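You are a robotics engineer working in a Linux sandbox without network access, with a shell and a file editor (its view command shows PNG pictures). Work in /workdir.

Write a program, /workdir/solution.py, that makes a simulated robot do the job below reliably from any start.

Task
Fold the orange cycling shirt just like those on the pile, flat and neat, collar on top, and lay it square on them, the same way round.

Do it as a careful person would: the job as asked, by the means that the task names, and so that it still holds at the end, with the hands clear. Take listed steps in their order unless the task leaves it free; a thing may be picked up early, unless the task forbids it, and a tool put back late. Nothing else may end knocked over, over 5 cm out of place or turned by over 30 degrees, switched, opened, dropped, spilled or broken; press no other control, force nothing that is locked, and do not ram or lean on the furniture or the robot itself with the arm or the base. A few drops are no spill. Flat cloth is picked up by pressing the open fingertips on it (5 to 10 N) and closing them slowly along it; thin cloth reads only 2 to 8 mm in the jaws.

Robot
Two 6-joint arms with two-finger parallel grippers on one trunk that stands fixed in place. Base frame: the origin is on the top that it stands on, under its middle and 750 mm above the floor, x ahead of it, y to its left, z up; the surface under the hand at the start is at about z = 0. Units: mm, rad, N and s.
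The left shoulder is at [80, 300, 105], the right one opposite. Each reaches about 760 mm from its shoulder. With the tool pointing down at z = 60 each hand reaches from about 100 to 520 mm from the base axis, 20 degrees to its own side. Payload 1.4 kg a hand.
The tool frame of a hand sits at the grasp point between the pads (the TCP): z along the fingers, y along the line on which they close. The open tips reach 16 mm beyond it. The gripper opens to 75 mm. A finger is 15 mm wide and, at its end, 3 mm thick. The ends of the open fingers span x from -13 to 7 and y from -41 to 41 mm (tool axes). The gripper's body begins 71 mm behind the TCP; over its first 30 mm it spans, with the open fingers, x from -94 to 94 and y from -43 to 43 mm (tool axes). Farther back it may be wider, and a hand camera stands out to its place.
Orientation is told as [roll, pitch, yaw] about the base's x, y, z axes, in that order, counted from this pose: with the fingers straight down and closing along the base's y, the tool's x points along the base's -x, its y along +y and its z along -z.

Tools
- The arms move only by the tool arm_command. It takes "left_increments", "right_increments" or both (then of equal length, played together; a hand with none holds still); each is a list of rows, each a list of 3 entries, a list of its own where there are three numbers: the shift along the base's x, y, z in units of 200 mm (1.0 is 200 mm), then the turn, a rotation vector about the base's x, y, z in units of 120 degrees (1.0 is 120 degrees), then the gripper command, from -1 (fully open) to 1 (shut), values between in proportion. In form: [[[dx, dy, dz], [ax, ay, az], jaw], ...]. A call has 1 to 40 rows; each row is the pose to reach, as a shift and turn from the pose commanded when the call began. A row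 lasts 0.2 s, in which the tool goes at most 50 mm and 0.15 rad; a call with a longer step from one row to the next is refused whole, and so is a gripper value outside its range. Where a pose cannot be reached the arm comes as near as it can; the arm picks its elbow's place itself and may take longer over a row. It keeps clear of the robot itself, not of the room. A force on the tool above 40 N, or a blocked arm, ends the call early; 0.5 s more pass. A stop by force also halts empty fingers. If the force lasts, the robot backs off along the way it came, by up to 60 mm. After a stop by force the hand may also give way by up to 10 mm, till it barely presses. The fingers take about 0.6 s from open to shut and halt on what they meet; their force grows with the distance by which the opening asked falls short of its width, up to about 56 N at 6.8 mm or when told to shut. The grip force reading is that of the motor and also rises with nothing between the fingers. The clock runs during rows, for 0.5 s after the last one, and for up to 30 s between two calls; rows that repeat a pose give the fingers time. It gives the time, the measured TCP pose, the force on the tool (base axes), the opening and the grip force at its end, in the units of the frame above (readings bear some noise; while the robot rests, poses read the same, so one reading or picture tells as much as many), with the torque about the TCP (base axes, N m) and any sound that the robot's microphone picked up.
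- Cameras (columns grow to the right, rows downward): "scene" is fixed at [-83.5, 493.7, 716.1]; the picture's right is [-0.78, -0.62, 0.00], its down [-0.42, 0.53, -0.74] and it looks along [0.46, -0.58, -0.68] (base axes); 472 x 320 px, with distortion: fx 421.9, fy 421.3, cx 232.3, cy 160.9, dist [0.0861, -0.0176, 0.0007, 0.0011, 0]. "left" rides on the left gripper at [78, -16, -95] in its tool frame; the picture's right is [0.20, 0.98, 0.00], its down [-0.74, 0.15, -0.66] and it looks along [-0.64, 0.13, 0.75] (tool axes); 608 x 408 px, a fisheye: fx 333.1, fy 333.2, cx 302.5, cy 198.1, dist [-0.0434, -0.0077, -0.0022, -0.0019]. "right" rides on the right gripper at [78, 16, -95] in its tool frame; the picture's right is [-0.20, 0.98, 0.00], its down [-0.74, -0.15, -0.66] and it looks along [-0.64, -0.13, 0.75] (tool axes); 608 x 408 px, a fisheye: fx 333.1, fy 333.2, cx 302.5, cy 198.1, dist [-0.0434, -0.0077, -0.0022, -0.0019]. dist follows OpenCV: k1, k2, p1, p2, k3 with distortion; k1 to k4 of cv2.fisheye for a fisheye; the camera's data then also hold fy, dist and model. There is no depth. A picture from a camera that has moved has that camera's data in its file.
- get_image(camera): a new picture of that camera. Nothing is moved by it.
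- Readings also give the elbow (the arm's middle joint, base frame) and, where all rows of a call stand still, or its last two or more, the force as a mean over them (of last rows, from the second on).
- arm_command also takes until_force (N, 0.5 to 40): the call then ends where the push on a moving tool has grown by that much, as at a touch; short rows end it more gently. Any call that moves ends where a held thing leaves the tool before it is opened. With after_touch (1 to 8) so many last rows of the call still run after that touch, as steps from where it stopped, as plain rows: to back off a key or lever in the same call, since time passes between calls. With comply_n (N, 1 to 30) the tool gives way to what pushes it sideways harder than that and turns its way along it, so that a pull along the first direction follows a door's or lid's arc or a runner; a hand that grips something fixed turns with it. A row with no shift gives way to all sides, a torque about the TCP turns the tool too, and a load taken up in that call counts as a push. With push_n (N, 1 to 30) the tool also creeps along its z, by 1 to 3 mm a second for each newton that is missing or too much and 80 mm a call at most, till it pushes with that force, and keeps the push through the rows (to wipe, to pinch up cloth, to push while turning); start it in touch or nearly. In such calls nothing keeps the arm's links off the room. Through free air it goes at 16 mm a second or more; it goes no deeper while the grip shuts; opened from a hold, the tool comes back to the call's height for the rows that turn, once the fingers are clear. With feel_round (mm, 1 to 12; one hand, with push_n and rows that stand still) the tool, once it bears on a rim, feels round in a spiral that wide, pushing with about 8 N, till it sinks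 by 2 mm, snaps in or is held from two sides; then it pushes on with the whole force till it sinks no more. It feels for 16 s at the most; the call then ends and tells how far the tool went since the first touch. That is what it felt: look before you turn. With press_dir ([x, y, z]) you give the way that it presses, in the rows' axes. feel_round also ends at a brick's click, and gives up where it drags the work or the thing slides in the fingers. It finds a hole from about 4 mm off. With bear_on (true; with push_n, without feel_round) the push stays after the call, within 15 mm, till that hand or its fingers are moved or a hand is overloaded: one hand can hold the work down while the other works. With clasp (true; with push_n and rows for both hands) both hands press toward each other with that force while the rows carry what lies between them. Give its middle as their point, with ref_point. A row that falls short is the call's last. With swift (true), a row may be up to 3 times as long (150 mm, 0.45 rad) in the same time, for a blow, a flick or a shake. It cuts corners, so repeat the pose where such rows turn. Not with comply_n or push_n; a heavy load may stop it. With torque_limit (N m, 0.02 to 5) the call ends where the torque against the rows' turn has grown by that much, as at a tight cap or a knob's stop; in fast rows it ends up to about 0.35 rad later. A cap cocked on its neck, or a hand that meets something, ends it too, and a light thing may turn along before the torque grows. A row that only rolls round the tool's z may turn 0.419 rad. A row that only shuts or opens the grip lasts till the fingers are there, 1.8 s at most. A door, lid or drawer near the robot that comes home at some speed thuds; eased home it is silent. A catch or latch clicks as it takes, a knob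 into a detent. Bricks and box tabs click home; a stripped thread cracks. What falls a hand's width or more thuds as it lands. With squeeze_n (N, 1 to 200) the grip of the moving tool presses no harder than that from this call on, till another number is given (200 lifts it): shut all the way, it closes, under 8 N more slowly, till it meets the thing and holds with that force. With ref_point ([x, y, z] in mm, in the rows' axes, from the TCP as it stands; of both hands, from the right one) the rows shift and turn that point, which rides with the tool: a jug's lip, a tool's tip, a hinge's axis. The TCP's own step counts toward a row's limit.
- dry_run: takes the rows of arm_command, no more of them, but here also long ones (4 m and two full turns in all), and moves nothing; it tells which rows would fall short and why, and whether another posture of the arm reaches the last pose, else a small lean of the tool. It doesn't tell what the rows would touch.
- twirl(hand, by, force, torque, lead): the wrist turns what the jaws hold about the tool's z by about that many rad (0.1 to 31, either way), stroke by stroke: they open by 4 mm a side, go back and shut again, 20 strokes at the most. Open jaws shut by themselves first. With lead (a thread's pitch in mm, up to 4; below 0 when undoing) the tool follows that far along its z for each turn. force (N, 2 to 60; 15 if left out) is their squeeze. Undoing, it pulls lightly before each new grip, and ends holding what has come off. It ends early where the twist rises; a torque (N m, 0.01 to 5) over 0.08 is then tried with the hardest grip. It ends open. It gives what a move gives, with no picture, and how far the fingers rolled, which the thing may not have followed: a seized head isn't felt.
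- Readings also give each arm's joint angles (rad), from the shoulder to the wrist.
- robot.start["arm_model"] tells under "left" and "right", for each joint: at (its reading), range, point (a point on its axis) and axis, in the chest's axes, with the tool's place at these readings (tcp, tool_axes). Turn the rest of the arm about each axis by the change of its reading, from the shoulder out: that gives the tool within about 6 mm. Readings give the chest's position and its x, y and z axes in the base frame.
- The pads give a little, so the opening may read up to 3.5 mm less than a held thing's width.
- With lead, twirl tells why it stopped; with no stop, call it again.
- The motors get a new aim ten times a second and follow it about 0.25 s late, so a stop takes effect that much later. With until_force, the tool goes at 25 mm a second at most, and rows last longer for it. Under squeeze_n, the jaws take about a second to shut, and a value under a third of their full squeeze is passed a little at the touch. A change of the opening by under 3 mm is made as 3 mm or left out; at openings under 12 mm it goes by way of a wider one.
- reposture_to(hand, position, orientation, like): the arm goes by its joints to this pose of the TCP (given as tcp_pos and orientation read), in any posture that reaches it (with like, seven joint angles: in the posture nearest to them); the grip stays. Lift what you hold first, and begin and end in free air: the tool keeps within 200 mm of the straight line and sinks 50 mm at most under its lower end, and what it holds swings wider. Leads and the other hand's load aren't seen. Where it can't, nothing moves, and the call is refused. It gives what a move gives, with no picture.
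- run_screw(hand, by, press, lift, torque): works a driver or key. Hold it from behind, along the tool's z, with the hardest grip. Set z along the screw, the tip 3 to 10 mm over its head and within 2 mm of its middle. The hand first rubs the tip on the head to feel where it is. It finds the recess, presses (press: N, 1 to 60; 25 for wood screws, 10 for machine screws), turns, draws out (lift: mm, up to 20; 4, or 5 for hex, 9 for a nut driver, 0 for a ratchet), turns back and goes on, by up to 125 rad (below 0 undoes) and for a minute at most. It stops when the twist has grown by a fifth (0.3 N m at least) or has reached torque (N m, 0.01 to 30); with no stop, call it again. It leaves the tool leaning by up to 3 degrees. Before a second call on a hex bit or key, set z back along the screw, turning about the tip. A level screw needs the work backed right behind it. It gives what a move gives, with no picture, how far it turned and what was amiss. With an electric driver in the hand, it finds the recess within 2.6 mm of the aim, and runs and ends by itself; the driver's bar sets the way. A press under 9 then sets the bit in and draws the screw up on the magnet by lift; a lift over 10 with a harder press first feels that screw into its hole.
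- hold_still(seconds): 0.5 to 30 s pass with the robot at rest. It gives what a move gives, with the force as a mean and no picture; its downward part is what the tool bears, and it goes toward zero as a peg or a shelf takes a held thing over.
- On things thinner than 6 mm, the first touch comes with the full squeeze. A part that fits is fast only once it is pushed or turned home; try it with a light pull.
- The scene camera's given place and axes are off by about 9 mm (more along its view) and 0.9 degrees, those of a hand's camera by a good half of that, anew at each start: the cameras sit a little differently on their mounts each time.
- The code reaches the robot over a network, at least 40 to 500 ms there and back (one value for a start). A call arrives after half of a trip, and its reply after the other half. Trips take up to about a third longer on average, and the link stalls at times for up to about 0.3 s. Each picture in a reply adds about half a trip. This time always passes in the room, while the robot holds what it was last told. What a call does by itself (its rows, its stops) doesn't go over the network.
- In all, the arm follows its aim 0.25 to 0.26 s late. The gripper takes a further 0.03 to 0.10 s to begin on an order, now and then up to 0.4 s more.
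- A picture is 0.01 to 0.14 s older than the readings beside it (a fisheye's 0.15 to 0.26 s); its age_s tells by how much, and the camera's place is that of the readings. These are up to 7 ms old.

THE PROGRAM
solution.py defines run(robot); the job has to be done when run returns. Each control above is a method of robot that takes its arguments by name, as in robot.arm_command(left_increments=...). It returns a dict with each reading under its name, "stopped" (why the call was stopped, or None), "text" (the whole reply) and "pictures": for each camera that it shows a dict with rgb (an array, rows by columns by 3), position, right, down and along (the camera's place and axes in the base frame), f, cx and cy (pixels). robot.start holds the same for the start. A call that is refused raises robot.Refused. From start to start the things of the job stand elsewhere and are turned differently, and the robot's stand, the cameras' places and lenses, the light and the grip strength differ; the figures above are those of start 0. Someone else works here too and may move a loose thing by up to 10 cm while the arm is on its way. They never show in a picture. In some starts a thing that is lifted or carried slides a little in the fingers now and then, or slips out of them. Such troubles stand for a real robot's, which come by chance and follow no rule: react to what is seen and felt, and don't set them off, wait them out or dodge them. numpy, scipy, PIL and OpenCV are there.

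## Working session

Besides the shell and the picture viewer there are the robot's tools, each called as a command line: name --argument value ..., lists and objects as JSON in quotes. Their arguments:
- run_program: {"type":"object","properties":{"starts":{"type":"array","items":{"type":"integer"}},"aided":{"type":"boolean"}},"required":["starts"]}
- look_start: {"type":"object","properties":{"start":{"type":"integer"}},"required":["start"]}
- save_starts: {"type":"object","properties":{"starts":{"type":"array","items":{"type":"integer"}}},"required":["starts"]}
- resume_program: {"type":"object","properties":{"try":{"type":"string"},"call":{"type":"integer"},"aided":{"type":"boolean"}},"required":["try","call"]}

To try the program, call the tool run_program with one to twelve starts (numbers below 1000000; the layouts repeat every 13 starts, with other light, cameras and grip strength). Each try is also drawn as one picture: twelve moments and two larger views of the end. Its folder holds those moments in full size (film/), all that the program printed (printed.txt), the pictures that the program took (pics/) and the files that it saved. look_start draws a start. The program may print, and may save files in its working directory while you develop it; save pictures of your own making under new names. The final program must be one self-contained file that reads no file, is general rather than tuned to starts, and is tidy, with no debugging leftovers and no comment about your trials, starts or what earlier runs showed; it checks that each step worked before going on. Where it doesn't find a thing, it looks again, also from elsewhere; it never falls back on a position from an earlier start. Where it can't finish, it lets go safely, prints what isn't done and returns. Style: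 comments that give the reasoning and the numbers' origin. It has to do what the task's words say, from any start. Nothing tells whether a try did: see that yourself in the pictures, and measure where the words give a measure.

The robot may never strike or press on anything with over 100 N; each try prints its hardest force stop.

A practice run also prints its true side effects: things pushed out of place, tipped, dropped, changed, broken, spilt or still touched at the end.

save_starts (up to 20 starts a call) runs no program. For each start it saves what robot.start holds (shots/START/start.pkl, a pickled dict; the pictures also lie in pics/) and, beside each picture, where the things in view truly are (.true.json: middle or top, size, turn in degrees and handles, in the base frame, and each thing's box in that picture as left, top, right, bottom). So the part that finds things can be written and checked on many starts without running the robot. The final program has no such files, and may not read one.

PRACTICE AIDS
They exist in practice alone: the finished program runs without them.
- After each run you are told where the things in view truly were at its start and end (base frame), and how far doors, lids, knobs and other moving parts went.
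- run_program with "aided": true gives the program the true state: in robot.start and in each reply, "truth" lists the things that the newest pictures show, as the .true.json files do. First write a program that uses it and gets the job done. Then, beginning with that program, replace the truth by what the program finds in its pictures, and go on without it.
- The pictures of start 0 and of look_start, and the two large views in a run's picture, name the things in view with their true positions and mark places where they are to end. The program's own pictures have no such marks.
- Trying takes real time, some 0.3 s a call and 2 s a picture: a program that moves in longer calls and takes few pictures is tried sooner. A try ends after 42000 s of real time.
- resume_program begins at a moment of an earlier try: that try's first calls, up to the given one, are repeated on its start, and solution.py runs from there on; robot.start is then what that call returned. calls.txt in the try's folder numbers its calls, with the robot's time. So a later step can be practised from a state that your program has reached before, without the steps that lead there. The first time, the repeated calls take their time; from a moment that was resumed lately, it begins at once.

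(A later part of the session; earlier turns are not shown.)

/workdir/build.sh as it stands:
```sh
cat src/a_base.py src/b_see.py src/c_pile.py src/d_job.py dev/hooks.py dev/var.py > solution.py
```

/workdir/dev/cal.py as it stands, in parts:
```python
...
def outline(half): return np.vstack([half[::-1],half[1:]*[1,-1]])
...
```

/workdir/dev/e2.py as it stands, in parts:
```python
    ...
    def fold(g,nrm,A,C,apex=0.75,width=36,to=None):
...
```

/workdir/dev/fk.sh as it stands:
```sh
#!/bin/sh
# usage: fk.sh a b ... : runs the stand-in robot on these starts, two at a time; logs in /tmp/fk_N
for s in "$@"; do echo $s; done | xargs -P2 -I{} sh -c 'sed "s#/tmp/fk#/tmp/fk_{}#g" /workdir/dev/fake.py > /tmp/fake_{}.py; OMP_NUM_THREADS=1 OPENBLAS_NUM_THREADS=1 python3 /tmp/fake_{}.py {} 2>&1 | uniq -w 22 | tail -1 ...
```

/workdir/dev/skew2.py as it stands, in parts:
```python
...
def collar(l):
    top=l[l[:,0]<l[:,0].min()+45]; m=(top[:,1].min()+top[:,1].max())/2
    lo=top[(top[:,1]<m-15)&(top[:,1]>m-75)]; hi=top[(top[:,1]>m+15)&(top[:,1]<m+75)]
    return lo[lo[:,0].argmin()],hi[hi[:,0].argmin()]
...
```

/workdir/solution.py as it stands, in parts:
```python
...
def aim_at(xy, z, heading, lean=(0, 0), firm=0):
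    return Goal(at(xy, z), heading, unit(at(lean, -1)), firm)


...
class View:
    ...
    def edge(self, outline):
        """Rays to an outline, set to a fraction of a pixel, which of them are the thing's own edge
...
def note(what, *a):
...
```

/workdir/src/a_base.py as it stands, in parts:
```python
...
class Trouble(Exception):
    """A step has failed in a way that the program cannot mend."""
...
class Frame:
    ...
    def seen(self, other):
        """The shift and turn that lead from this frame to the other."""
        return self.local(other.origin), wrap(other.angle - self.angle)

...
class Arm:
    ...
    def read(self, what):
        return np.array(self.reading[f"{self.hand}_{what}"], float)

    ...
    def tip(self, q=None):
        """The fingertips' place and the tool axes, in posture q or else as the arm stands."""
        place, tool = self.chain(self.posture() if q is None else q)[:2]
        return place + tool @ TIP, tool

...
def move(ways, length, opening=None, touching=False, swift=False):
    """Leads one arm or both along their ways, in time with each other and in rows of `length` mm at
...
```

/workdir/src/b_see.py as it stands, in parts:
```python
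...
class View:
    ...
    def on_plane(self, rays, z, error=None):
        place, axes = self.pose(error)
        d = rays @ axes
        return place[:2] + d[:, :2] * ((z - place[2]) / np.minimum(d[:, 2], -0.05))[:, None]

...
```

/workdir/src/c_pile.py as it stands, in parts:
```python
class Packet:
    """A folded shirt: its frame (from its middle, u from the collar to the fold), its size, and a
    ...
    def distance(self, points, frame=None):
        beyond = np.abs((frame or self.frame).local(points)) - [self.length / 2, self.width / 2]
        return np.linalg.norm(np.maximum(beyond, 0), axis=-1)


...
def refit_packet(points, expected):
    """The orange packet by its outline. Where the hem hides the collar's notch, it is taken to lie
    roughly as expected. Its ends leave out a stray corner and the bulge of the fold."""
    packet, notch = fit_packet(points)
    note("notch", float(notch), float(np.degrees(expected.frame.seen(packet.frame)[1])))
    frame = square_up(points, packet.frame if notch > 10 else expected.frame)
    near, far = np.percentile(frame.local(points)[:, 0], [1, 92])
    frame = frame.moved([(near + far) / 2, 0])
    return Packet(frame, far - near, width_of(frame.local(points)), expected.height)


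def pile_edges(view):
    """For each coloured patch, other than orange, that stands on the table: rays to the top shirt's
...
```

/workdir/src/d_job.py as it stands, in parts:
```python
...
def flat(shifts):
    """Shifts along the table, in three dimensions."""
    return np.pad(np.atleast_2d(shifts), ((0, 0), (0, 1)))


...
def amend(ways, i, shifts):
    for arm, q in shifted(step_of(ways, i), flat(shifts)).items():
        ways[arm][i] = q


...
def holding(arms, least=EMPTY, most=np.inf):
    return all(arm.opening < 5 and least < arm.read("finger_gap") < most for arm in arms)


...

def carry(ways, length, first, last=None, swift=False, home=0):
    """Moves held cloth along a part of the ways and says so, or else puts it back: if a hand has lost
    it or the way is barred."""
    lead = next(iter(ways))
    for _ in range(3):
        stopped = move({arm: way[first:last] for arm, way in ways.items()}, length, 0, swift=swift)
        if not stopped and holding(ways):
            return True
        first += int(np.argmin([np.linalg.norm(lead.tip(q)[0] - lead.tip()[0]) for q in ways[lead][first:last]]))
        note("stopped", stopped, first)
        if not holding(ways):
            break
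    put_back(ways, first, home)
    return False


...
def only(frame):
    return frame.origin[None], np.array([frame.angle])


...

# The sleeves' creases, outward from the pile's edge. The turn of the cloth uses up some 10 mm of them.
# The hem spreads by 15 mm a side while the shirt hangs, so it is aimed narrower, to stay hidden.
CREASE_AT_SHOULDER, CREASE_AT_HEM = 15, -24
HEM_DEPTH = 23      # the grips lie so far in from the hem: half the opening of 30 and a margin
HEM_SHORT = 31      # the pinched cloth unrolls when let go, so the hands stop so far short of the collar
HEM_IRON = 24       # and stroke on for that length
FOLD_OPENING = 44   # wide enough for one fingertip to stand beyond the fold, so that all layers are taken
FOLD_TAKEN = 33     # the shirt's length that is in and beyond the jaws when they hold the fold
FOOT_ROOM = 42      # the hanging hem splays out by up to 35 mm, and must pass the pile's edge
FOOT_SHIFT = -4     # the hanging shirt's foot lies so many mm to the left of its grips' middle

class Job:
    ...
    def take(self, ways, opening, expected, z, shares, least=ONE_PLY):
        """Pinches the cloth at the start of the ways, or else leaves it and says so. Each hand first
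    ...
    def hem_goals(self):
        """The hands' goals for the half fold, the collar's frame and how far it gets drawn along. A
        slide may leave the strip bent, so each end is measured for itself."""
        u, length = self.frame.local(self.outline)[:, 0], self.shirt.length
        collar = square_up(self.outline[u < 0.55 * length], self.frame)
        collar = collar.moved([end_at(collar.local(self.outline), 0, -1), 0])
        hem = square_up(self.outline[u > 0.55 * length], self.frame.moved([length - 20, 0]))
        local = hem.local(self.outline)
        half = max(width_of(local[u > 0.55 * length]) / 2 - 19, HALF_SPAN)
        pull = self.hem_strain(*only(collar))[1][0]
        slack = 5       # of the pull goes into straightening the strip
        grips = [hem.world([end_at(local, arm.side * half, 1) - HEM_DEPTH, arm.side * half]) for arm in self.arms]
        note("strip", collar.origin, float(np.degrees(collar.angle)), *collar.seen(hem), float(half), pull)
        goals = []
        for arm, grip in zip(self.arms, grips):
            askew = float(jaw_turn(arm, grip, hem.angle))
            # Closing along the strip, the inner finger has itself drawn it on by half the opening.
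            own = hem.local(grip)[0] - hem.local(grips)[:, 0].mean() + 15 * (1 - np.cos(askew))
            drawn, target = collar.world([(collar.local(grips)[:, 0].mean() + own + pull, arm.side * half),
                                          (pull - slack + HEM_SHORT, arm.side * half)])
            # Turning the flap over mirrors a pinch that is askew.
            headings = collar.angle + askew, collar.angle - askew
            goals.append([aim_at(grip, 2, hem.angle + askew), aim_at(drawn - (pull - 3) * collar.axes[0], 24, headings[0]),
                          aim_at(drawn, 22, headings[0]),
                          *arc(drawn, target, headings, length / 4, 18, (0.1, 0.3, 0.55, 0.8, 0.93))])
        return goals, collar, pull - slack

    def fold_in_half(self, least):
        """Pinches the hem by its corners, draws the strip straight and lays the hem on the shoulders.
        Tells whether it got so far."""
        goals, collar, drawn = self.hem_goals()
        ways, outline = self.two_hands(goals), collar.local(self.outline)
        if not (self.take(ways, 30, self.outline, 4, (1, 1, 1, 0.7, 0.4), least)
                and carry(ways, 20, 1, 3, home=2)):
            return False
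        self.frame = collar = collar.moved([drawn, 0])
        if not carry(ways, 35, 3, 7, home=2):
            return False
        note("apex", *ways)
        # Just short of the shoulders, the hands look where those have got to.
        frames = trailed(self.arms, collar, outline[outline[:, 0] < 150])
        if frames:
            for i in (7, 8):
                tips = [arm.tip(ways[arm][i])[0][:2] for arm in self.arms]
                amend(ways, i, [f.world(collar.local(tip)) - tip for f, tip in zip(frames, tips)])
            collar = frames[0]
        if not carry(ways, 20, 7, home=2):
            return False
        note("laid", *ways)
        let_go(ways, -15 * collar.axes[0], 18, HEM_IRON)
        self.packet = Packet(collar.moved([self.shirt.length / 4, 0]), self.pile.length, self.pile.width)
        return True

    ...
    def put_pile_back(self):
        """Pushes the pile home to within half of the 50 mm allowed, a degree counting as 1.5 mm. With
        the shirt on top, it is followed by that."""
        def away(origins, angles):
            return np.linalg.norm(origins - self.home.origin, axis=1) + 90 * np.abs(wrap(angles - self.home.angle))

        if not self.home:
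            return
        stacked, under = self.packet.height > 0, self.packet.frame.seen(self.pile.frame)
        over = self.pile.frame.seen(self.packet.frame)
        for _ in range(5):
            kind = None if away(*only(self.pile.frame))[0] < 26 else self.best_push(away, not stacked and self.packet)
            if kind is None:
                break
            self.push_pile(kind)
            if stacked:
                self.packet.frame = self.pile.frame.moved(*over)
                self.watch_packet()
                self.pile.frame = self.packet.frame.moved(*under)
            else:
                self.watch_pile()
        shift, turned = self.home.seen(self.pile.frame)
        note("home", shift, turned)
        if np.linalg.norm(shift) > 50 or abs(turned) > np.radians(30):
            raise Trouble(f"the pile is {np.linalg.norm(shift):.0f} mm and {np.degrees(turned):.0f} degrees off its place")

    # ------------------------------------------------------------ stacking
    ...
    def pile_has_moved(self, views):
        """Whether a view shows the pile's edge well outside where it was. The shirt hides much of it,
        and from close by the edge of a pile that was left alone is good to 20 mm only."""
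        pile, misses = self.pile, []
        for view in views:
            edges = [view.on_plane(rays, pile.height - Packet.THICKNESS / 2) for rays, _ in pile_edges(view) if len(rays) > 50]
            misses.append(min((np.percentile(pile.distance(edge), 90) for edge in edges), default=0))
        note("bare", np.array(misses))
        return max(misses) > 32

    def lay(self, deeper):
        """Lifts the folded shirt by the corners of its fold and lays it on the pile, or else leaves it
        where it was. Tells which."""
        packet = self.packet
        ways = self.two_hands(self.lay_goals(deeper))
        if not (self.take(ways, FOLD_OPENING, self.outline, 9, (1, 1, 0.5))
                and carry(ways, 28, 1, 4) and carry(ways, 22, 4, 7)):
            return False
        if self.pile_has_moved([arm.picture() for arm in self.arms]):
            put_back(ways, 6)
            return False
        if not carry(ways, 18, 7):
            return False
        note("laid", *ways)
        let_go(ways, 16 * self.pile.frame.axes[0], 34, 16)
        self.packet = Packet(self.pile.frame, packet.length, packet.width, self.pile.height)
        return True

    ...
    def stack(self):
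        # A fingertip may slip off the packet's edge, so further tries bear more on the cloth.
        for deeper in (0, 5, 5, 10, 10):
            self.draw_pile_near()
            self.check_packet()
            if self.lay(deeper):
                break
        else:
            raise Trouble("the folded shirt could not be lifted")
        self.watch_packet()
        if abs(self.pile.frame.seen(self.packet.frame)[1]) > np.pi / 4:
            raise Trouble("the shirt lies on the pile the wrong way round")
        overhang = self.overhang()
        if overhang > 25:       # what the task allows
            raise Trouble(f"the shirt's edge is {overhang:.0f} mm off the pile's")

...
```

View /workdir/dev/mb.png

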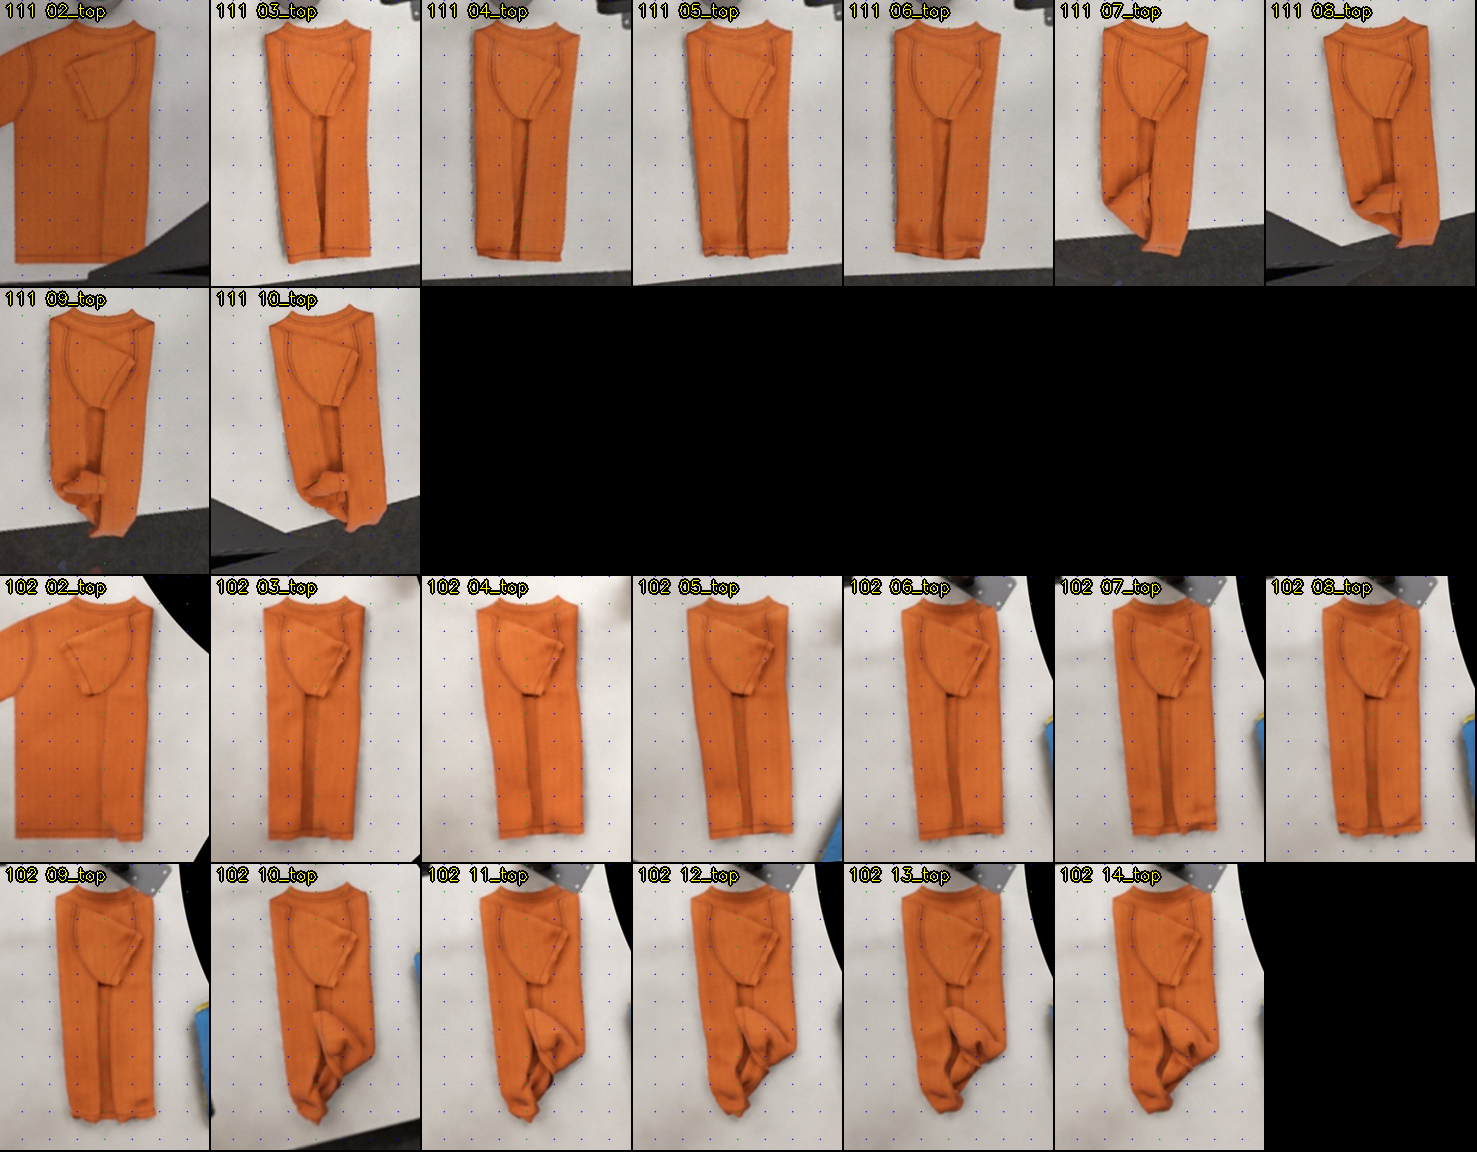

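```bash
cd /workdir; python3 - <<'E'
p='src/d_job.py'; s=open(p).read()
def rep(a,b):
    global s
    assert s.count(a)==1,(s.count(a),a)
    s=s.replace(a,b)
rep('''def carry(ways, length, first, last=None, swift=False, home=0):
    """Moves held cloth along a part of the ways and says so, or else puts it back: if a hand has lost
    it or the way is barred."""
    lead = next(iter(ways))
    for _ in range(3):
        stopped = move({arm: way[first:last] for arm, way in ways.items()}, length, 0, swift=swift)
        if not stopped and holding(ways):
            return True
''','''def carry(ways, length, first, last=None, swift=False, home=0, hands=all):
    """Moves held cloth along a part of the ways and says so, or else puts it back: if the way is
    barred, or if it is no longer held by the `hands` needed (all or any)."""
    lead = next(iter(ways))
    for _ in range(3):
        stopped = move({arm: way[first:last] for arm, way in ways.items()}, length, 0, swift=swift)
        held = hands(holding([arm]) for arm in ways)
        if held and not stopped:
            return True
''')
rep('''        first += int(np.argmin([np.linalg.norm(lead.tip(q)[0] - lead.tip()[0]) for q in ways[lead][first:last]]))
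        note("stopped", stopped, first)
        if not holding(ways):
''','''        first += int(np.argmin([np.linalg.norm(lead.tip(q)[0] - lead.tip()[0]) for q in ways[lead][first:last]]))
        note("stopped", stopped, first)
        if not held:
''')
rep('''        if not carry(ways, 35, 3, 7, home=2):
''','''        # A corner that drops from here on would stay turned over if the other went back, so that goes on.
        if not carry(ways, 35, 3, 7, home=2, hands=any):
''')
rep("if not carry(ways, 20, 7, home=2):","if not carry(ways, 20, 7, home=2, hands=any):")
rep("HEM_DEPTH = 23 ","HEM_DEPTH = 20 ")
rep("HEM_SHORT = 31 ","HEM_SHORT = 28 ")
rep("FOOT_SHIFT = -4 ","FOOT_SHIFT = -2 ")
rep('''        """Whether a view shows the pile's edge well outside where it was. The shirt hides much of it,
        and from close by the edge of a pile that was left alone is good to 20 mm only."""
        pile, misses = self.pile, []
        for view in views:
            edges = [view.on_plane(rays, pile.height - Packet.THICKNESS / 2) for rays, _ in pile_edges(view) if len(rays) > 50]
            misses.append(min((np.percentile(pile.distance(edge), 90) for edge in edges), default=0))
        note("bare", np.array(misses))
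        return max(misses) > 32
''','''        """Whether a view shows the pile's edge well outside where it was. The shirt hides much of it,
        and from close by the edge of a pile that was left alone is good to 25 mm only. It is moved by
        100 mm at most, so an edge that lies farther off than both together is something else."""
        pile, misses = self.pile, []
        for view in views:
            edges = [view.on_plane(rays, pile.height - Packet.THICKNESS / 2)
                     for rays, _ in pile_edges(view) if len(rays) > 50]
            misses.append(min((np.percentile(pile.distance(edge), 90) for edge in edges), default=0))
        note("bare", np.array(misses))
        return any(35 < miss < 125 for miss in misses) and not any(0 < miss < 15 for miss in misses)
''')
rep('''        if not (self.take(ways, FOLD_OPENING, self.outline, 9, (1, 1, 0.5))
                and carry(ways, 28, 1, 4) and carry(ways, 22, 4, 7)):
            return False
''','''        if not (self.take(ways, FOLD_OPENING, self.outline, 9, (1, 1, 0.5)) and carry(ways, 28, 1, 4)):
            return False
        # Any way back must lead down from over the collar's place, so as to draw the shirt out flat.
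        for i, share in enumerate((0.15, 0.45, 0.65), 1):
            amend(ways, i, -share * (packet.length - FOLD_TAKEN) * packet.frame.axes[0])
        if not carry(ways, 22, 4, 7):
            return False
''')
rep('''        if abs(self.pile.frame.seen(self.packet.frame)[1]) > np.pi / 4:
            raise Trouble("the shirt lies on the pile the wrong way round")
''','')
rep('''        if np.linalg.norm(shift) > 50 or abs(turned) > np.radians(30):
            raise Trouble(f"the pile is {np.linalg.norm(shift):.0f} mm and {np.degrees(turned):.0f} degrees off its place")
''','''        off, degrees = np.linalg.norm(shift), abs(np.degrees(turned))
        if off > 50 or degrees > 30:
            raise Trouble(f"the pile is {off:.0f} mm and {degrees:.0f} degrees off its place")
''')
open(p,'w').write(s)
p='src/c_pile.py'; s=open(p).read()
rep('''    """The orange packet by its outline. Where the hem hides the collar's notch, it is taken to lie
    roughly as expected. Its ends leave out a stray corner and the bulge of the fold."""''',
'''    """The orange packet by its outline. Where the hem hides the collar's notch, and on the pile, where
    the collar droops over the edge, it is taken to lie roughly as expected. Its ends leave out a stray
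    corner and the bulge of the fold."""''')
rep("packet.frame if notch > 10 else","packet.frame if notch > 10 and not expected.height else")
open(p,'w').write(s)
E
cat > final.sh <<'E'
cat src/a_base.py src/b_see.py src/c_pile.py src/d_job.py | grep -v '^ *note(.*)$' > solution.py
python3 -m py_compile solution.py && grep -n "note(" solution.py; awk 'length>120{print FILENAME": "FNR": "length}' solution.py; wc solution.py
E
sh build.sh; sh dev/fk.sh 0 4 | cut -c1-400; sh final.sh; python3 -m pyflakes solution.py 2>&1 | head; grep -n -i "start\b\|trial\|tried\|run " solution.py | head -30
```

```text
start 0 sim 250 cpu 25.0 l1.9 l18.3 STEPS 7.43 7.43 STRIP [77.01  8.71] -5.17 [ 4.1507e+02 -8.0000e-02] -0.0 81.41 70 lr15.3 TRAILED [77, 122] 199 [-1.55 -0.46  0.    0.85 -0.23  1.04 -0.22] LAYSTRAIN [489.2] GOAL [ 400 -160] 0.0 33.33 r0.0 LAYSTRAIN [490.82] STEPS 490.82 26.6 GOAL [  3. 390.   2.] [305.21  75.71] 17.75 l16.1 LAYSTRAIN [0.] lr17.3 STEPS 449.96 27.67 GOAL [  1. 390.  -2.] [334.95 4
start 4 sim 209 cpu 25.8 r0.0 r3.1 STEPS 298.92 122.01 GOAL [310.  78.   0.  15.] [ 312.64 -402.72] 65.7 r0.0 STEPS 214.32 76.76 GOAL [120. 350. -20. -35.] [ 141.41 -276.56] 30.56 r0.0 STEPS 34.72 34.72 STRIP [ 138.75 -276.8 ] 30.6 [ 4.1479e+02 -1.2000e-01] -0.0 81.36 90 lr11.2 TRAILED [132, 74] 206 [-1.05  2.13 -0.    0.36  0.07 -0.35 -0.3 ] LAYSTRAIN [47.21] GOAL [ 380 -110] 30.0 15.42 r0.0 LAYS
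solution.py: 1402: 123
 1700 11681 89085 solution.py
python3.13: No module named pyflakes
158:        self.robot, self.hand, self.reading = robot, hand, robot.start
161:        model = robot.start["arm_model"][hand]
162:        chest = np.array(robot.start["chest position"], float)
180:        picture = robot.start["pictures"][hand]
751:    """The frame shifted sideways and turned to run midway between these points' two side edges."""
843:def arc(start, end, headings, height, z_end, shares, bulge=(0, 0)):
846:    return [aim_at(start + (end - start) * f + np.sin(np.pi * f) * np.asarray(bulge),
1149:        views = [View(self.robot.start["pictures"][arm.hand], arm) for arm in self.arms]
1180:        places, tried = [(300, y) for y in (0, 250, -250, 480, -480)] + [(500, y) for y in (200, -200)], []
1186:                     and all(np.linalg.norm(p - old) > 60 for old in tried)]
1189:            tried.append(fresh[0])
1257:        """Pinches the cloth at the start of the ways, or else leaves it and says so. Each hand first
1565:            start = self.packet.frame
1566:            least = start.seen(goal)[1]
1568:            self.slide([[start.between(goal, min(1, 1.5 * s), swing * s) for s in np.linspace(0, 1, 7)]
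```

```bash
cd /workdir; python3 - <<'E'
p='src/d_job.py'; s=open(p).read()
def rep(a,b):
    global s
    assert s.count(a)==1,(s.count(a),a)
    s=s.replace(a,b)
rep(" and not any(0 < miss < 15 for miss in misses)","")
rep('''            goals.append([aim_at(grip, 2, hem.angle + askew), aim_at(drawn - (pull - 3) * collar.axes[0], 24, headings[0]),
                          aim_at(drawn, 22, headings[0]),
''','''            goals.append([aim_at(grip, 2, hem.angle + askew),
                          aim_at(drawn - (pull - 3) * collar.axes[0], 24, headings[0]), aim_at(drawn, 22, headings[0]),
''')
rep('''# The sleeves' creases, outward from the pile's edge. The turn of the cloth uses up some 10 mm of them.
# The hem spreads by 15 mm a side while the shirt hangs, so it is aimed narrower, to stay hidden.
''','''# The sides' creases, outward from the pile's edge. The turn of the cloth uses up some 10 mm of them.
# The hem spreads by 15 mm a side while the shirt hangs, so it is aimed narrower, to stay hidden, but
# no narrower than two hands need to pinch it side by side.
''')
rep('''HEM_DEPTH = 20      # the grips lie so far in from the hem: half the opening of 30 and a margin
''','''HEM_DEPTH = 20      # the grips lie so far in from the hem: half the opening of 30, and 5 to stay out of it
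''')
rep('''        # A fingertip may slip off the packet's edge, so further tries bear more on the cloth.
''','''        # A fingertip may slip off the packet's edge, so further pinches bear more on the cloth.
''')
open(p,'w').write(s)
E
sh build.sh; sh dev/fk.sh 1 5 | cut -c1-200; sh final.sh; python3 - <<'E'
import ast,re,collections
src=open('/workdir/solution.py').read(); t=ast.parse(src)
names=collections.Counter(re.findall(r'[A-Za-z_]\w*',src))
for n in ast.walk(t):
    if isinstance(n,(ast.FunctionDef,ast.ClassDef)) and names[n.name]<2 and not n.name.startswith('__'): print('unused def',n.name)
    if isinstance(n,ast.FunctionDef):
        st={x.id for x in ast.walk(n) if isinstance(x,ast.Name) and isinstance(x.ctx,ast.Store)}|{a.arg for a in n.args.args}
        ld={x.id for x in ast.walk(n) if isinstance(x,ast.Name) and isinstance(x.ctx,ast.Load)}
        u=st-ld-{'_','self'}
        if u: print('unused in',n.name,u)
for n in t.body:
    if isinstance(n,ast.Assign):
        for x in ast.walk(n.targets[0]):
            if isinstance(x,ast.Name) and names[x.id]<2: print('unused const',x.id)
attrs=collections.Counter((x.attr,type(x.ctx).__name__) for x in ast.walk(t) if isinstance(x,ast.Attribute))
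print([a for a,c in attrs if c=='Store' and (a,'Load') not in attrs])
E
sed -n '/^def hover/,/^def displacement/p' solution.py; grep -n "open(\|pickle\|import" solution.py
```

```text
start 5 sim 210 cpu 23.3 r0.0 r0.0 STEPS 294.5 122.88 GOAL [120. 350. -40. -30.] [ 142.22 -264.54] 16.18 r0.0 STEPS 206.76 71.54 GOAL [310.  78.   0.  15.] [ 149.63 -282.37] 30.96 r0.0 STEPS 38.21 38.
start 1 sim 290 cpu 24.8 l11.3 r0.0 STEPS 19.69 19.69 STRIP [92.18 34.92] 0.17 [ 4.1474e+02 -3.3000e-01] -0.0 81.34 60 lr18.5 TRAILED [78, 115] 193 [-0.07 -1.18  0.01 -0.21  0.64 -0.33 -0.19] LAYSTRAI
 1701 11688 89115 solution.py
[]
def hover(grips, opening):
    """Brings the open fingertips 55 mm over their grips. Of two hands, the higher one goes first."""
    over = shifted(grips, [0, 0, 55], True)
    high = shifted(over, [0, 0, 55])
    for arm in sorted(grips, key=lambda arm: -arm.tip()[0][2]):
        arm.travel(high[arm], opening=opening)
    if move(through(over), 40, opening):
        raise Trouble("a hand could not get down to the table")


def set_down(grips):
    """Lowers the fingertips till they touch. Returns by how much each is higher than planned."""
    depths = np.array([[0, 0, arm.tip(q)[0][2] - arm.lowest(q) - 4] for arm, q in grips.items()])
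    # The table may be 10 mm higher than the readings have it, so the last 21 mm go at a third of the speed.
    high, low = (shifted(grips, depths + [0, 0, z], True) for z in (21, 0))
    move({arm: np.linspace(high[arm], low[arm], 5) for arm in grips}, 16, touching=True)
    return [[0, 0, arm.tip()[0][2] - arm.tip(q)[0][2]] for arm, q in grips.items()]


def pinch(grips, opening, least):
    """Presses the hovering fingertips on the cloth, closes them slowly and lifts a little. Tells
    whether each hand has cloth, thicker than `least`, and nothing else."""
    touch = shifted(grips, set_down(grips), True)
    # A slight tremor in the force keeps the joints from sticking.
    rows = through(*(pressing(touch, PINCH_FORCE + 0.6 * (-1)**i) for i in range(15)))
    move(rows, 16, [opening, *np.linspace(opening, 0, 13), 0], touching=True)
    if not holding(grips, most=TOO_THICK):
        return False
    move(through(shifted(grips, [0, 0, 24], True)), 14, 0)
    return holding(grips, least)


def rise(arms):
    """Up to 120 mm at least, from where a quick move clears the pile; two hands also draw apart."""
    now = aimed(arms)
    tips = np.array([arm.tip(q)[0] for arm, q in now.items()])
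    up = np.outer(np.maximum(45, 120 - tips[:, 2]), [0, 0, 1])
    move(through(shifted(now, up / 2), shifted(now, up + (tips - tips.mean(0)) * [0.25, 0.25, 0])), 35)


def let_go(arms, forward=(0, 0), opening=30, iron=0):
    """Opens while moving on by `forward`, half the opening or more, so that no finger rakes the flap
    back, strokes it flat for another `iron` mm and rises."""
    now, forward = aimed(arms), at(forward, 0)
    clear = forward + iron * unit(forward)
    steps = [shifted(now, by) for by in (forward / 2, forward, clear, clear + [0, 0, 14], clear + [0, 0, 54])]
    move(through(*steps), 15, [opening / 2] + [opening] * 4)
    low, high = steps[-2:]
    # A fingertip may be caught in a hem or cuff and take it up, which shows when the jaws shut. The
    # hands then go down again, open wide and draw out along their fingers.
    for _ in range(3):
        move(through(high, high, high), 20, 0)
        if not any(holding([arm]) for arm in arms):
            break
        high = shifted(low, [-45 * arm.tip(q)[1][:, 2] for arm, q in low.items()])
        move(through(low, low, low, low, high), 20, [18, 50, 50, 50, 50])
    rise(arms)


def let_down(arms):
    """Lowers what the hands hold, to just over the pile's height, and lets go."""
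    move(through(lowered(aimed(arms), 75)), 25)
    let_go(arms)


def put_back(ways, reached, home=0):
    """Goes back the way the hands came, which lays the cloth as it was, and lets go. Steps up to
    `home` have drawn it along the table; they are not undone, since pushed cloth crumples."""
    if any(holding([arm]) for arm in ways):
        steps = [step_of(ways, i) for i in range(reached, home, -1)]
        move(through(*steps, lowered(step_of(ways, home) if steps else aimed(ways), 14)), 25, 0)
    let_down(ways)


def carry(ways, length, first, last=None, swift=False, home=0, hands=all):
    """Moves held cloth along a part of the ways and says so, or else puts it back: if the way is
    barred, or if it is no longer held by the `hands` needed (all or any)."""
    lead = next(iter(ways))
    for _ in range(3):
        stopped = move({arm: way[first:last] for arm, way in ways.items()}, length, 0, swift=swift)
        held = hands(holding([arm]) for arm in ways)
        if held and not stopped:
            return True
        first += int(np.argmin([np.linalg.norm(lead.tip(q)[0] - lead.tip()[0]) for q in ways[lead][first:last]]))
        if not held:
            break
    put_back(ways, first, home)
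    return False


def displacement(arm, expected, z):
10:import collections
11:import functools
12:import itertools
14:import cv2
15:import numpy as np
16:from scipy.ndimage import map_coordinates
17:from scipy.optimize import least_squares
18:from scipy.spatial import cKDTree
19:from scipy.spatial.transform import Rotation
```

run_program --starts '[115,116,117,118,119,120,121,122,123,124,126,127]'

```text
start 115: the program ran to its end; ended at 250 s after 138 calls; force stops 0; side effects: none; picture: runs/039_start115/film.png
truly, at the start (base frame, mm): orange cycling shirt middle [431.0, -251.0, 2.0], its own corners (two of the hem, then the upper outer ends) [[508.0, 24.0, 2.0], [716.0, -235.0, 2.0], [500.0, -519.0, 3.0], [184.0, -126.0, 3.0]], the middle of its top edge [273.0, -378.0, 2.0], 100% lying open; folded blue shirt middle [240.0, 99.0, 31.0], turned 129.0 degrees; folded yellow shirt middle [224.0, 103.0, 10.0], turned 126.0 degrees
truly, at the end (base frame, mm): orange cycling shirt middle [250.0, 110.0, 53.0], its own corners (two of the hem, then the upper outer ends) [[207.0, 28.0, 53.0], [142.0, 92.0, 47.0], [242.0, 42.0, 54.0], [168.0, 122.0, 56.0]], the middle of its top edge [159.0, 33.0, 43.0], 28% lying open; olive e-bike rear brake lever middle [9.0, -475.0, 332.0], turned to -0.0 degrees (shut 0.0, open 24.0); folded blue shirt middle [240.0, 99.0, 31.0], turned 129.0 degrees; folded yellow shirt middle [224.0, 103.0, 10.0], turned 126.0 degrees
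truly, parts that move: olive e-bike rear brake lever turns from 0 (shut) to 24 (open) degrees: -0 at the start, -0 to -0 on the way, -0 at the end

start 116: the program ran to its end; ended at 218 s after 122 calls; force stops 0; side effects: none; picture: runs/039_start116/film.png
truly, at the start (base frame, mm): orange cycling shirt middle [420.0, -245.0, 2.0], its own corners (two of the hem, then the upper outer ends) [[440.0, 39.0, 2.0], [696.0, -173.0, 2.0], [542.0, -494.0, 3.0], [153.0, -173.0, 3.0]], the middle of its top edge [291.0, -401.0, 2.0], 100% lying open; folded blue shirt middle [284.0, 119.0, 31.0], turned 134.0 degrees; folded yellow shirt middle [270.0, 119.0, 10.0], turned 132.0 degrees
truly, at the end (base frame, mm): orange cycling shirt middle [294.0, 130.0, 54.0], its own corners (two of the hem, then the upper outer ends) [[258.0, 25.0, 53.0], [186.0, 129.0, 49.0], [293.0, 53.0, 52.0], [214.0, 140.0, 55.0]], the middle of its top edge [224.0, 34.0, 43.0], 29% lying open; olive e-bike rear brake lever middle [9.0, -475.0, 332.0], turned to -0.0 degrees (shut 0.0, open 24.0); folded yellow shirt middle [270.0, 119.0, 10.0], turned 132.0 degrees
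truly, parts that move: olive e-bike rear brake lever turns from 0 (shut) to 24 (open) degrees: -0 at the start, -0 to -0 on the way, -0 at the end

start 117: the program ran to its end; ended at 289 s after 152 calls; force stops 0; side effects: none; picture: runs/039_start117/film.png
truly, at the start (base frame, mm): orange cycling shirt middle [280.0, -11.0, 2.0], its own corners (two of the hem, then the upper outer ends) [[526.0, 133.0, 2.0], [495.0, -199.0, 2.0], [143.0, -252.0, 3.0], [189.0, 251.0, 3.0]], the middle of its top edge [78.0, 8.0, 2.0], 100% lying open; folded blue shirt middle [341.0, 448.0, 31.0], turned 63.0 degrees; folded yellow shirt middle [337.0, 455.0, 10.0], turned 60.0 degrees
truly, at the end (base frame, mm): orange cycling shirt middle [329.0, 452.0, 53.0], its own corners (two of the hem, then the upper outer ends) [[240.0, 461.0, 49.0], [253.0, 526.0, 48.0], [258.0, 435.0, 52.0], [303.0, 532.0, 57.0]], the middle of its top edge [232.0, 510.0, 41.0], 28% lying open; folded blue shirt middle [329.0, 446.0, 31.0], turned 67.0 degrees; folded yellow shirt middle [321.0, 449.0, 10.0], turned 65.0 degrees

start 118: the program ran to its end; ended at 278 s after 172 calls; force stops 0; side effects: none; picture: runs/039_start118/film.png
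truly, at the start (base frame, mm): orange cycling shirt middle [297.0, 34.0, 2.0], its own corners (two of the hem, then the upper outer ends) [[529.0, 200.0, 2.0], [528.0, -133.0, 2.0], [182.0, -218.0, 3.0], [183.0, 287.0, 3.0]], the middle of its top edge [94.0, 34.0, 2.0], 100% lying open; folded blue shirt middle [287.0, 499.0, 31.0], turned 101.0 degrees; folded yellow shirt middle [273.0, 498.0, 10.0], turned 99.0 degrees
truly, at the end (base frame, mm): orange cycling shirt middle [277.0, 490.0, 54.0], its own corners (two of the hem, then the upper outer ends) [[202.0, 431.0, 45.0], [180.0, 506.0, 47.0], [225.0, 441.0, 50.0], [205.0, 502.0, 56.0]], the middle of its top edge [173.0, 441.0, 36.0], 29% lying open; folded blue shirt middle [282.0, 493.0, 31.0], turned 106.0 degrees; folded yellow shirt middle [270.0, 486.0, 10.0], turned 103.0 degrees
truly, parts that move: olive e-bike rear brake lever turns from 0 (shut) to 24 (open) degrees: -0 at the start, -0 to -0 on the way, -0 at the end

start 119: the program ran to its end; ended at 287 s after 161 calls; force stops 0; side effects: none; picture: runs/039_start119/film.png
truly, at the start (base frame, mm): orange cycling shirt middle [274.0, -3.0, 2.0], its own corners (two of the hem, then the upper outer ends) [[509.0, 159.0, 2.0], [502.0, -174.0, 2.0], [154.0, -253.0, 3.0], [164.0, 252.0, 3.0]], the middle of its top edge [71.0, 1.0, 2.0], 100% lying open; folded blue shirt middle [323.0, 481.0, 31.0], turned 121.0 degrees; folded yellow shirt middle [310.0, 486.0, 10.0], turned 118.0 degrees
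truly, at the end (base frame, mm): orange cycling shirt middle [311.0, 477.0, 53.0], its own corners (two of the hem, then the upper outer ends) [[280.0, 375.0, 47.0], [218.0, 457.0, 55.0], [300.0, 415.0, 47.0], [235.0, 477.0, 62.0]], the middle of its top edge [208.0, 424.0, 34.0], 31% lying open; folded blue shirt middle [317.0, 472.0, 31.0], turned 122.0 degrees; folded yellow shirt middle [306.0, 473.0, 10.0], turned 120.0 degrees
truly, parts that move: olive e-bike rear brake lever turns from 0 (shut) to 24 (open) degrees: -0 at the start, -0 to -0 on the way, -0 at the end

start 120: the program ran to its end; ended at 275 s after 174 calls; force stops 0; side effects: none; picture: runs/039_start120/film.png
truly, at the start (base frame, mm): orange cycling shirt middle [297.0, 11.0, 2.0], its own corners (two of the hem, then the upper outer ends) [[521.0, 187.0, 2.0], [535.0, -146.0, 2.0], [193.0, -246.0, 3.0], [172.0, 258.0, 3.0]], the middle of its top edge [94.0, 2.0, 2.0], 100% lying open; folded blue shirt middle [295.0, 458.0, 31.0], turned 63.0 degrees; folded yellow shirt middle [292.0, 465.0, 10.0], turned 60.0 degrees
truly, at the end (base frame, mm): orange cycling shirt middle [319.0, 446.0, 54.0], its own corners (two of the hem, then the upper outer ends) [[223.0, 445.0, 48.0], [268.0, 537.0, 53.0], [259.0, 414.0, 58.0], [290.0, 517.0, 59.0]], the middle of its top edge [207.0, 482.0, 43.0], 28% lying open
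truly, parts that move: olive e-bike rear brake lever turns from 0 (shut) to 24 (open) degrees: -0 at the start, -0 to -0 on the way, -0 at the end

start 121: the program ran to its end; ended at 248 s after 122 calls; force stops 0; side effects: none; picture: runs/039_start121/film.png
truly, at the start (base frame, mm): orange cycling shirt middle [429.0, -236.0, 2.0], its own corners (two of the hem, then the upper outer ends) [[448.0, 49.0, 2.0], [705.0, -163.0, 2.0], [552.0, -485.0, 3.0], [162.0, -165.0, 3.0]], the middle of its top edge [301.0, -393.0, 2.0], 100% lying open; folded blue shirt middle [285.0, 125.0, 31.0], turned 130.0 degrees; folded yellow shirt middle [269.0, 127.0, 10.0], turned 128.0 degrees
truly, at the end (base frame, mm): orange cycling shirt middle [291.0, 128.0, 53.0], its own corners (two of the hem, then the upper outer ends) [[247.0, 51.0, 46.0], [199.0, 110.0, 49.0], [291.0, 47.0, 57.0], [218.0, 102.0, 54.0]], the middle of its top edge [199.0, 48.0, 40.0], 28% lying open; olive e-bike rear brake lever middle [9.0, -475.0, 332.0], turned to -0.0 degrees (shut 0.0, open 24.0); folded blue shirt middle [285.0, 125.0, 31.0], turned 130.0 degrees; folded yellow shirt middle [269.0, 127.0, 10.0], turned 128.0 degrees
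truly, parts that move: olive e-bike rear brake lever turns from 0 (shut) to 24 (open) degrees: -0 at the start, -0 to -0 on the way, -0 at the end

start 122: the program ran to its end; ended at 214 s after 122 calls; force stops 0; side effects: none; picture: runs/039_start122/film.png
truly, at the start (base frame, mm): orange cycling shirt middle [410.0, -261.0, 2.0], its own corners (two of the hem, then the upper outer ends) [[453.0, 22.0, 2.0], [691.0, -211.0, 2.0], [510.0, -519.0, 3.0], [149.0, -166.0, 3.0]], the middle of its top edge [268.0, -405.0, 2.0], 100% lying open; folded blue shirt middle [271.0, 107.0, 31.0], turned 139.0 degrees; folded yellow shirt middle [258.0, 101.0, 10.0], turned 136.0 degrees
truly, at the end (base frame, mm): orange cycling shirt middle [284.0, 104.0, 54.0], its own corners (two of the hem, then the upper outer ends) [[236.0, 24.0, 43.0], [195.0, 77.0, 58.0], [278.0, 24.0, 55.0], [224.0, 69.0, 54.0]], the middle of its top edge [221.0, 6.0, 43.0], 28% lying open; folded blue shirt middle [271.0, 107.0, 31.0], turned 139.0 degrees; folded yellow shirt middle [258.0, 101.0, 10.0], turned 136.0 degrees
truly, parts that move: olive e-bike rear brake lever turns from 0 (shut) to 24 (open) degrees: -0 at the start, -0 to -0 on the way, -0 at the end

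start 123: the program ran to its end; ended at 258 s after 144 calls; force stops 0; side effects: none; picture: runs/039_start123/film.png
truly, at the start (base frame, mm): orange cycling shirt middle [468.0, -263.0, 2.0], its own corners (two of the hem, then the upper outer ends) [[584.0, -2.0, 2.0], [752.0, -290.0, 2.0], [497.0, -537.0, 2.0], [241.0, -103.0, 3.0]], the middle of its top edge [293.0, -365.0, 2.0], 100% lying open; folded blue shirt middle [270.0, 106.0, 31.0], turned 137.0 degrees; folded yellow shirt middle [257.0, 103.0, 10.0], turned 135.0 degrees
truly, at the end (base frame, mm): orange cycling shirt middle [281.0, 119.0, 52.0], its own corners (two of the hem, then the upper outer ends) [[244.0, 34.0, 43.0], [157.0, 123.0, 50.0], [284.0, 47.0, 53.0], [200.0, 112.0, 54.0]], the middle of its top edge [205.0, 21.0, 43.0], 31% lying open; folded blue shirt middle [270.0, 106.0, 31.0], turned 137.0 degrees; folded yellow shirt middle [257.0, 103.0, 10.0], turned 135.0 degrees
truly, parts that move: olive e-bike rear brake lever turns from 0 (shut) to 24 (open) degrees: -0 at the start, -0 to -0 on the way, -0 at the end

start 124: the program ran to its end; ended at 297 s after 174 calls; force stops 0; side effects: none; picture: runs/039_start124/film.png
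truly, at the start (base frame, mm): orange cycling shirt middle [278.0, -9.0, 2.0], its own corners (two of the hem, then the upper outer ends) [[511.0, 155.0, 2.0], [508.0, -178.0, 2.0], [160.0, -260.0, 3.0], [167.0, 244.0, 3.0]], the middle of its top edge [75.0, -7.0, 2.0], 100% lying open; folded blue shirt middle [282.0, 479.0, 31.0], turned 66.0 degrees; folded yellow shirt middle [277.0, 485.0, 10.0], turned 64.0 degrees
truly, at the end (base frame, mm): orange cycling shirt middle [311.0, 482.0, 54.0], its own corners (two of the hem, then the upper outer ends) [[219.0, 508.0, 47.0], [244.0, 542.0, 48.0], [241.0, 472.0, 53.0], [288.0, 543.0, 64.0]], the middle of its top edge [209.0, 531.0, 43.0], 29% lying open

start 126: the program ran to its end; ended at 272 s after 157 calls; force stops 0; side effects: none; picture: runs/039_start126/film.png
truly, at the start (base frame, mm): orange cycling shirt middle [288.0, 51.0, 2.0], its own corners (two of the hem, then the upper outer ends) [[530.0, 202.0, 2.0], [508.0, -130.0, 2.0], [156.0, -193.0, 3.0], [190.0, 311.0, 3.0]], the middle of its top edge [86.0, 65.0, 2.0], 100% lying open; folded blue shirt middle [333.0, 397.0, 31.0], turned 85.0 degrees; folded yellow shirt middle [323.0, 410.0, 10.0], turned 83.0 degrees
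truly, at the end (base frame, mm): orange cycling shirt middle [321.0, 385.0, 55.0], its own corners (two of the hem, then the upper outer ends) [[222.0, 358.0, 49.0], [244.0, 410.0, 48.0], [270.0, 326.0, 52.0], [268.0, 427.0, 60.0]], the middle of its top edge [204.0, 382.0, 43.0], 27% lying open; folded blue shirt middle [312.0, 386.0, 31.0], turned 89.0 degrees
truly, parts that move: olive e-bike rear brake lever turns from 0 (shut) to 24 (open) degrees: -0 at the start, -0 to -0 on the way, -0 at the end

start 127: the program ran to its end; ended at 225 s after 122 calls; force stops 0; side effects: none; picture: runs/039_start127/film.png
truly, at the start (base frame, mm): orange cycling shirt middle [448.0, -278.0, 2.0], its own corners (two of the hem, then the upper outer ends) [[526.0, -3.0, 2.0], [733.0, -264.0, 2.0], [516.0, -546.0, 3.0], [202.0, -151.0, 3.0]], the middle of its top edge [290.0, -404.0, 2.0], 100% lying open; folded blue shirt middle [266.0, 142.0, 31.0], turned 139.0 degrees; folded yellow shirt middle [253.0, 136.0, 10.0], turned 136.0 degrees
truly, at the end (base frame, mm): orange cycling shirt middle [288.0, 155.0, 52.0], its own corners (two of the hem, then the upper outer ends) [[280.0, 60.0, 44.0], [194.0, 124.0, 48.0], [290.0, 80.0, 50.0], [207.0, 141.0, 56.0]], the middle of its top edge [198.0, 69.0, 43.0], 31% lying open; folded blue shirt middle [266.0, 142.0, 31.0], turned 139.0 degrees; olive e-bike rear brake lever middle [9.0, -475.0, 332.0], turned to -0.0 degrees (shut 0.0, open 24.0)
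truly, parts that move: olive e-bike rear brake lever turns from 0 (shut) to 24 (open) degrees: -0 at the start, -0 to -0 on the way, -0 at the end
```

```bash
cd /workdir; cp solution.py old/final39.py; cmp solution.py runs/039_start115/solution.py && echo same; ls runs/039_start115 runs/039_start115/film; ls runs/039_start115/pics | tail -6; cat runs/039_start115/pics/$(ls runs/039_start115/pics | grep json | tail -1) | head -60; tail -12 runs/039_start115/calls.txt; cat runs/039_start*/printed.txt
```

```text
same
runs/039_start115:
calls.txt
film
film.png
pics
printed.txt
solution.py

runs/039_start115/film:
00_0s.png
01_20s.png
02_33s.png
03_51s.png
04_75s.png
05_92s.png
06_110s.png
07_132s.png
08_159s.png
09_191s.png
10_214s.png
11_250s.png
157_left.json
157_left.png
158_right.json
158_right.png
166_left.json
166_left.png
{"position": [224.6, 94.2, 567.9], "right": [-0.7464, -0.2254, -0.626], "down": [-0.2297, 0.9703, -0.0753], "along": [0.6245, 0.0876, -0.7761], "f": 333.1, "cx": 302.5, "cy": 198.1, "fy": 333.2, "dist": [-0.0434, -0.0077, -0.0022, -0.0019], "model": "fisheye", "age_s": 0.213}127 228.1 s arm_command
128 232.0 s arm_command
129 232.1 s get_image
130 232.3 s get_image
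131 238.9 s arm_command
132 241.5 s arm_command
133 243.0 s arm_command
134 244.2 s arm_command
135 246.0 s arm_command
136 248.1 s arm_command
137 248.2 s get_image
138 250.4 s arm_command
```

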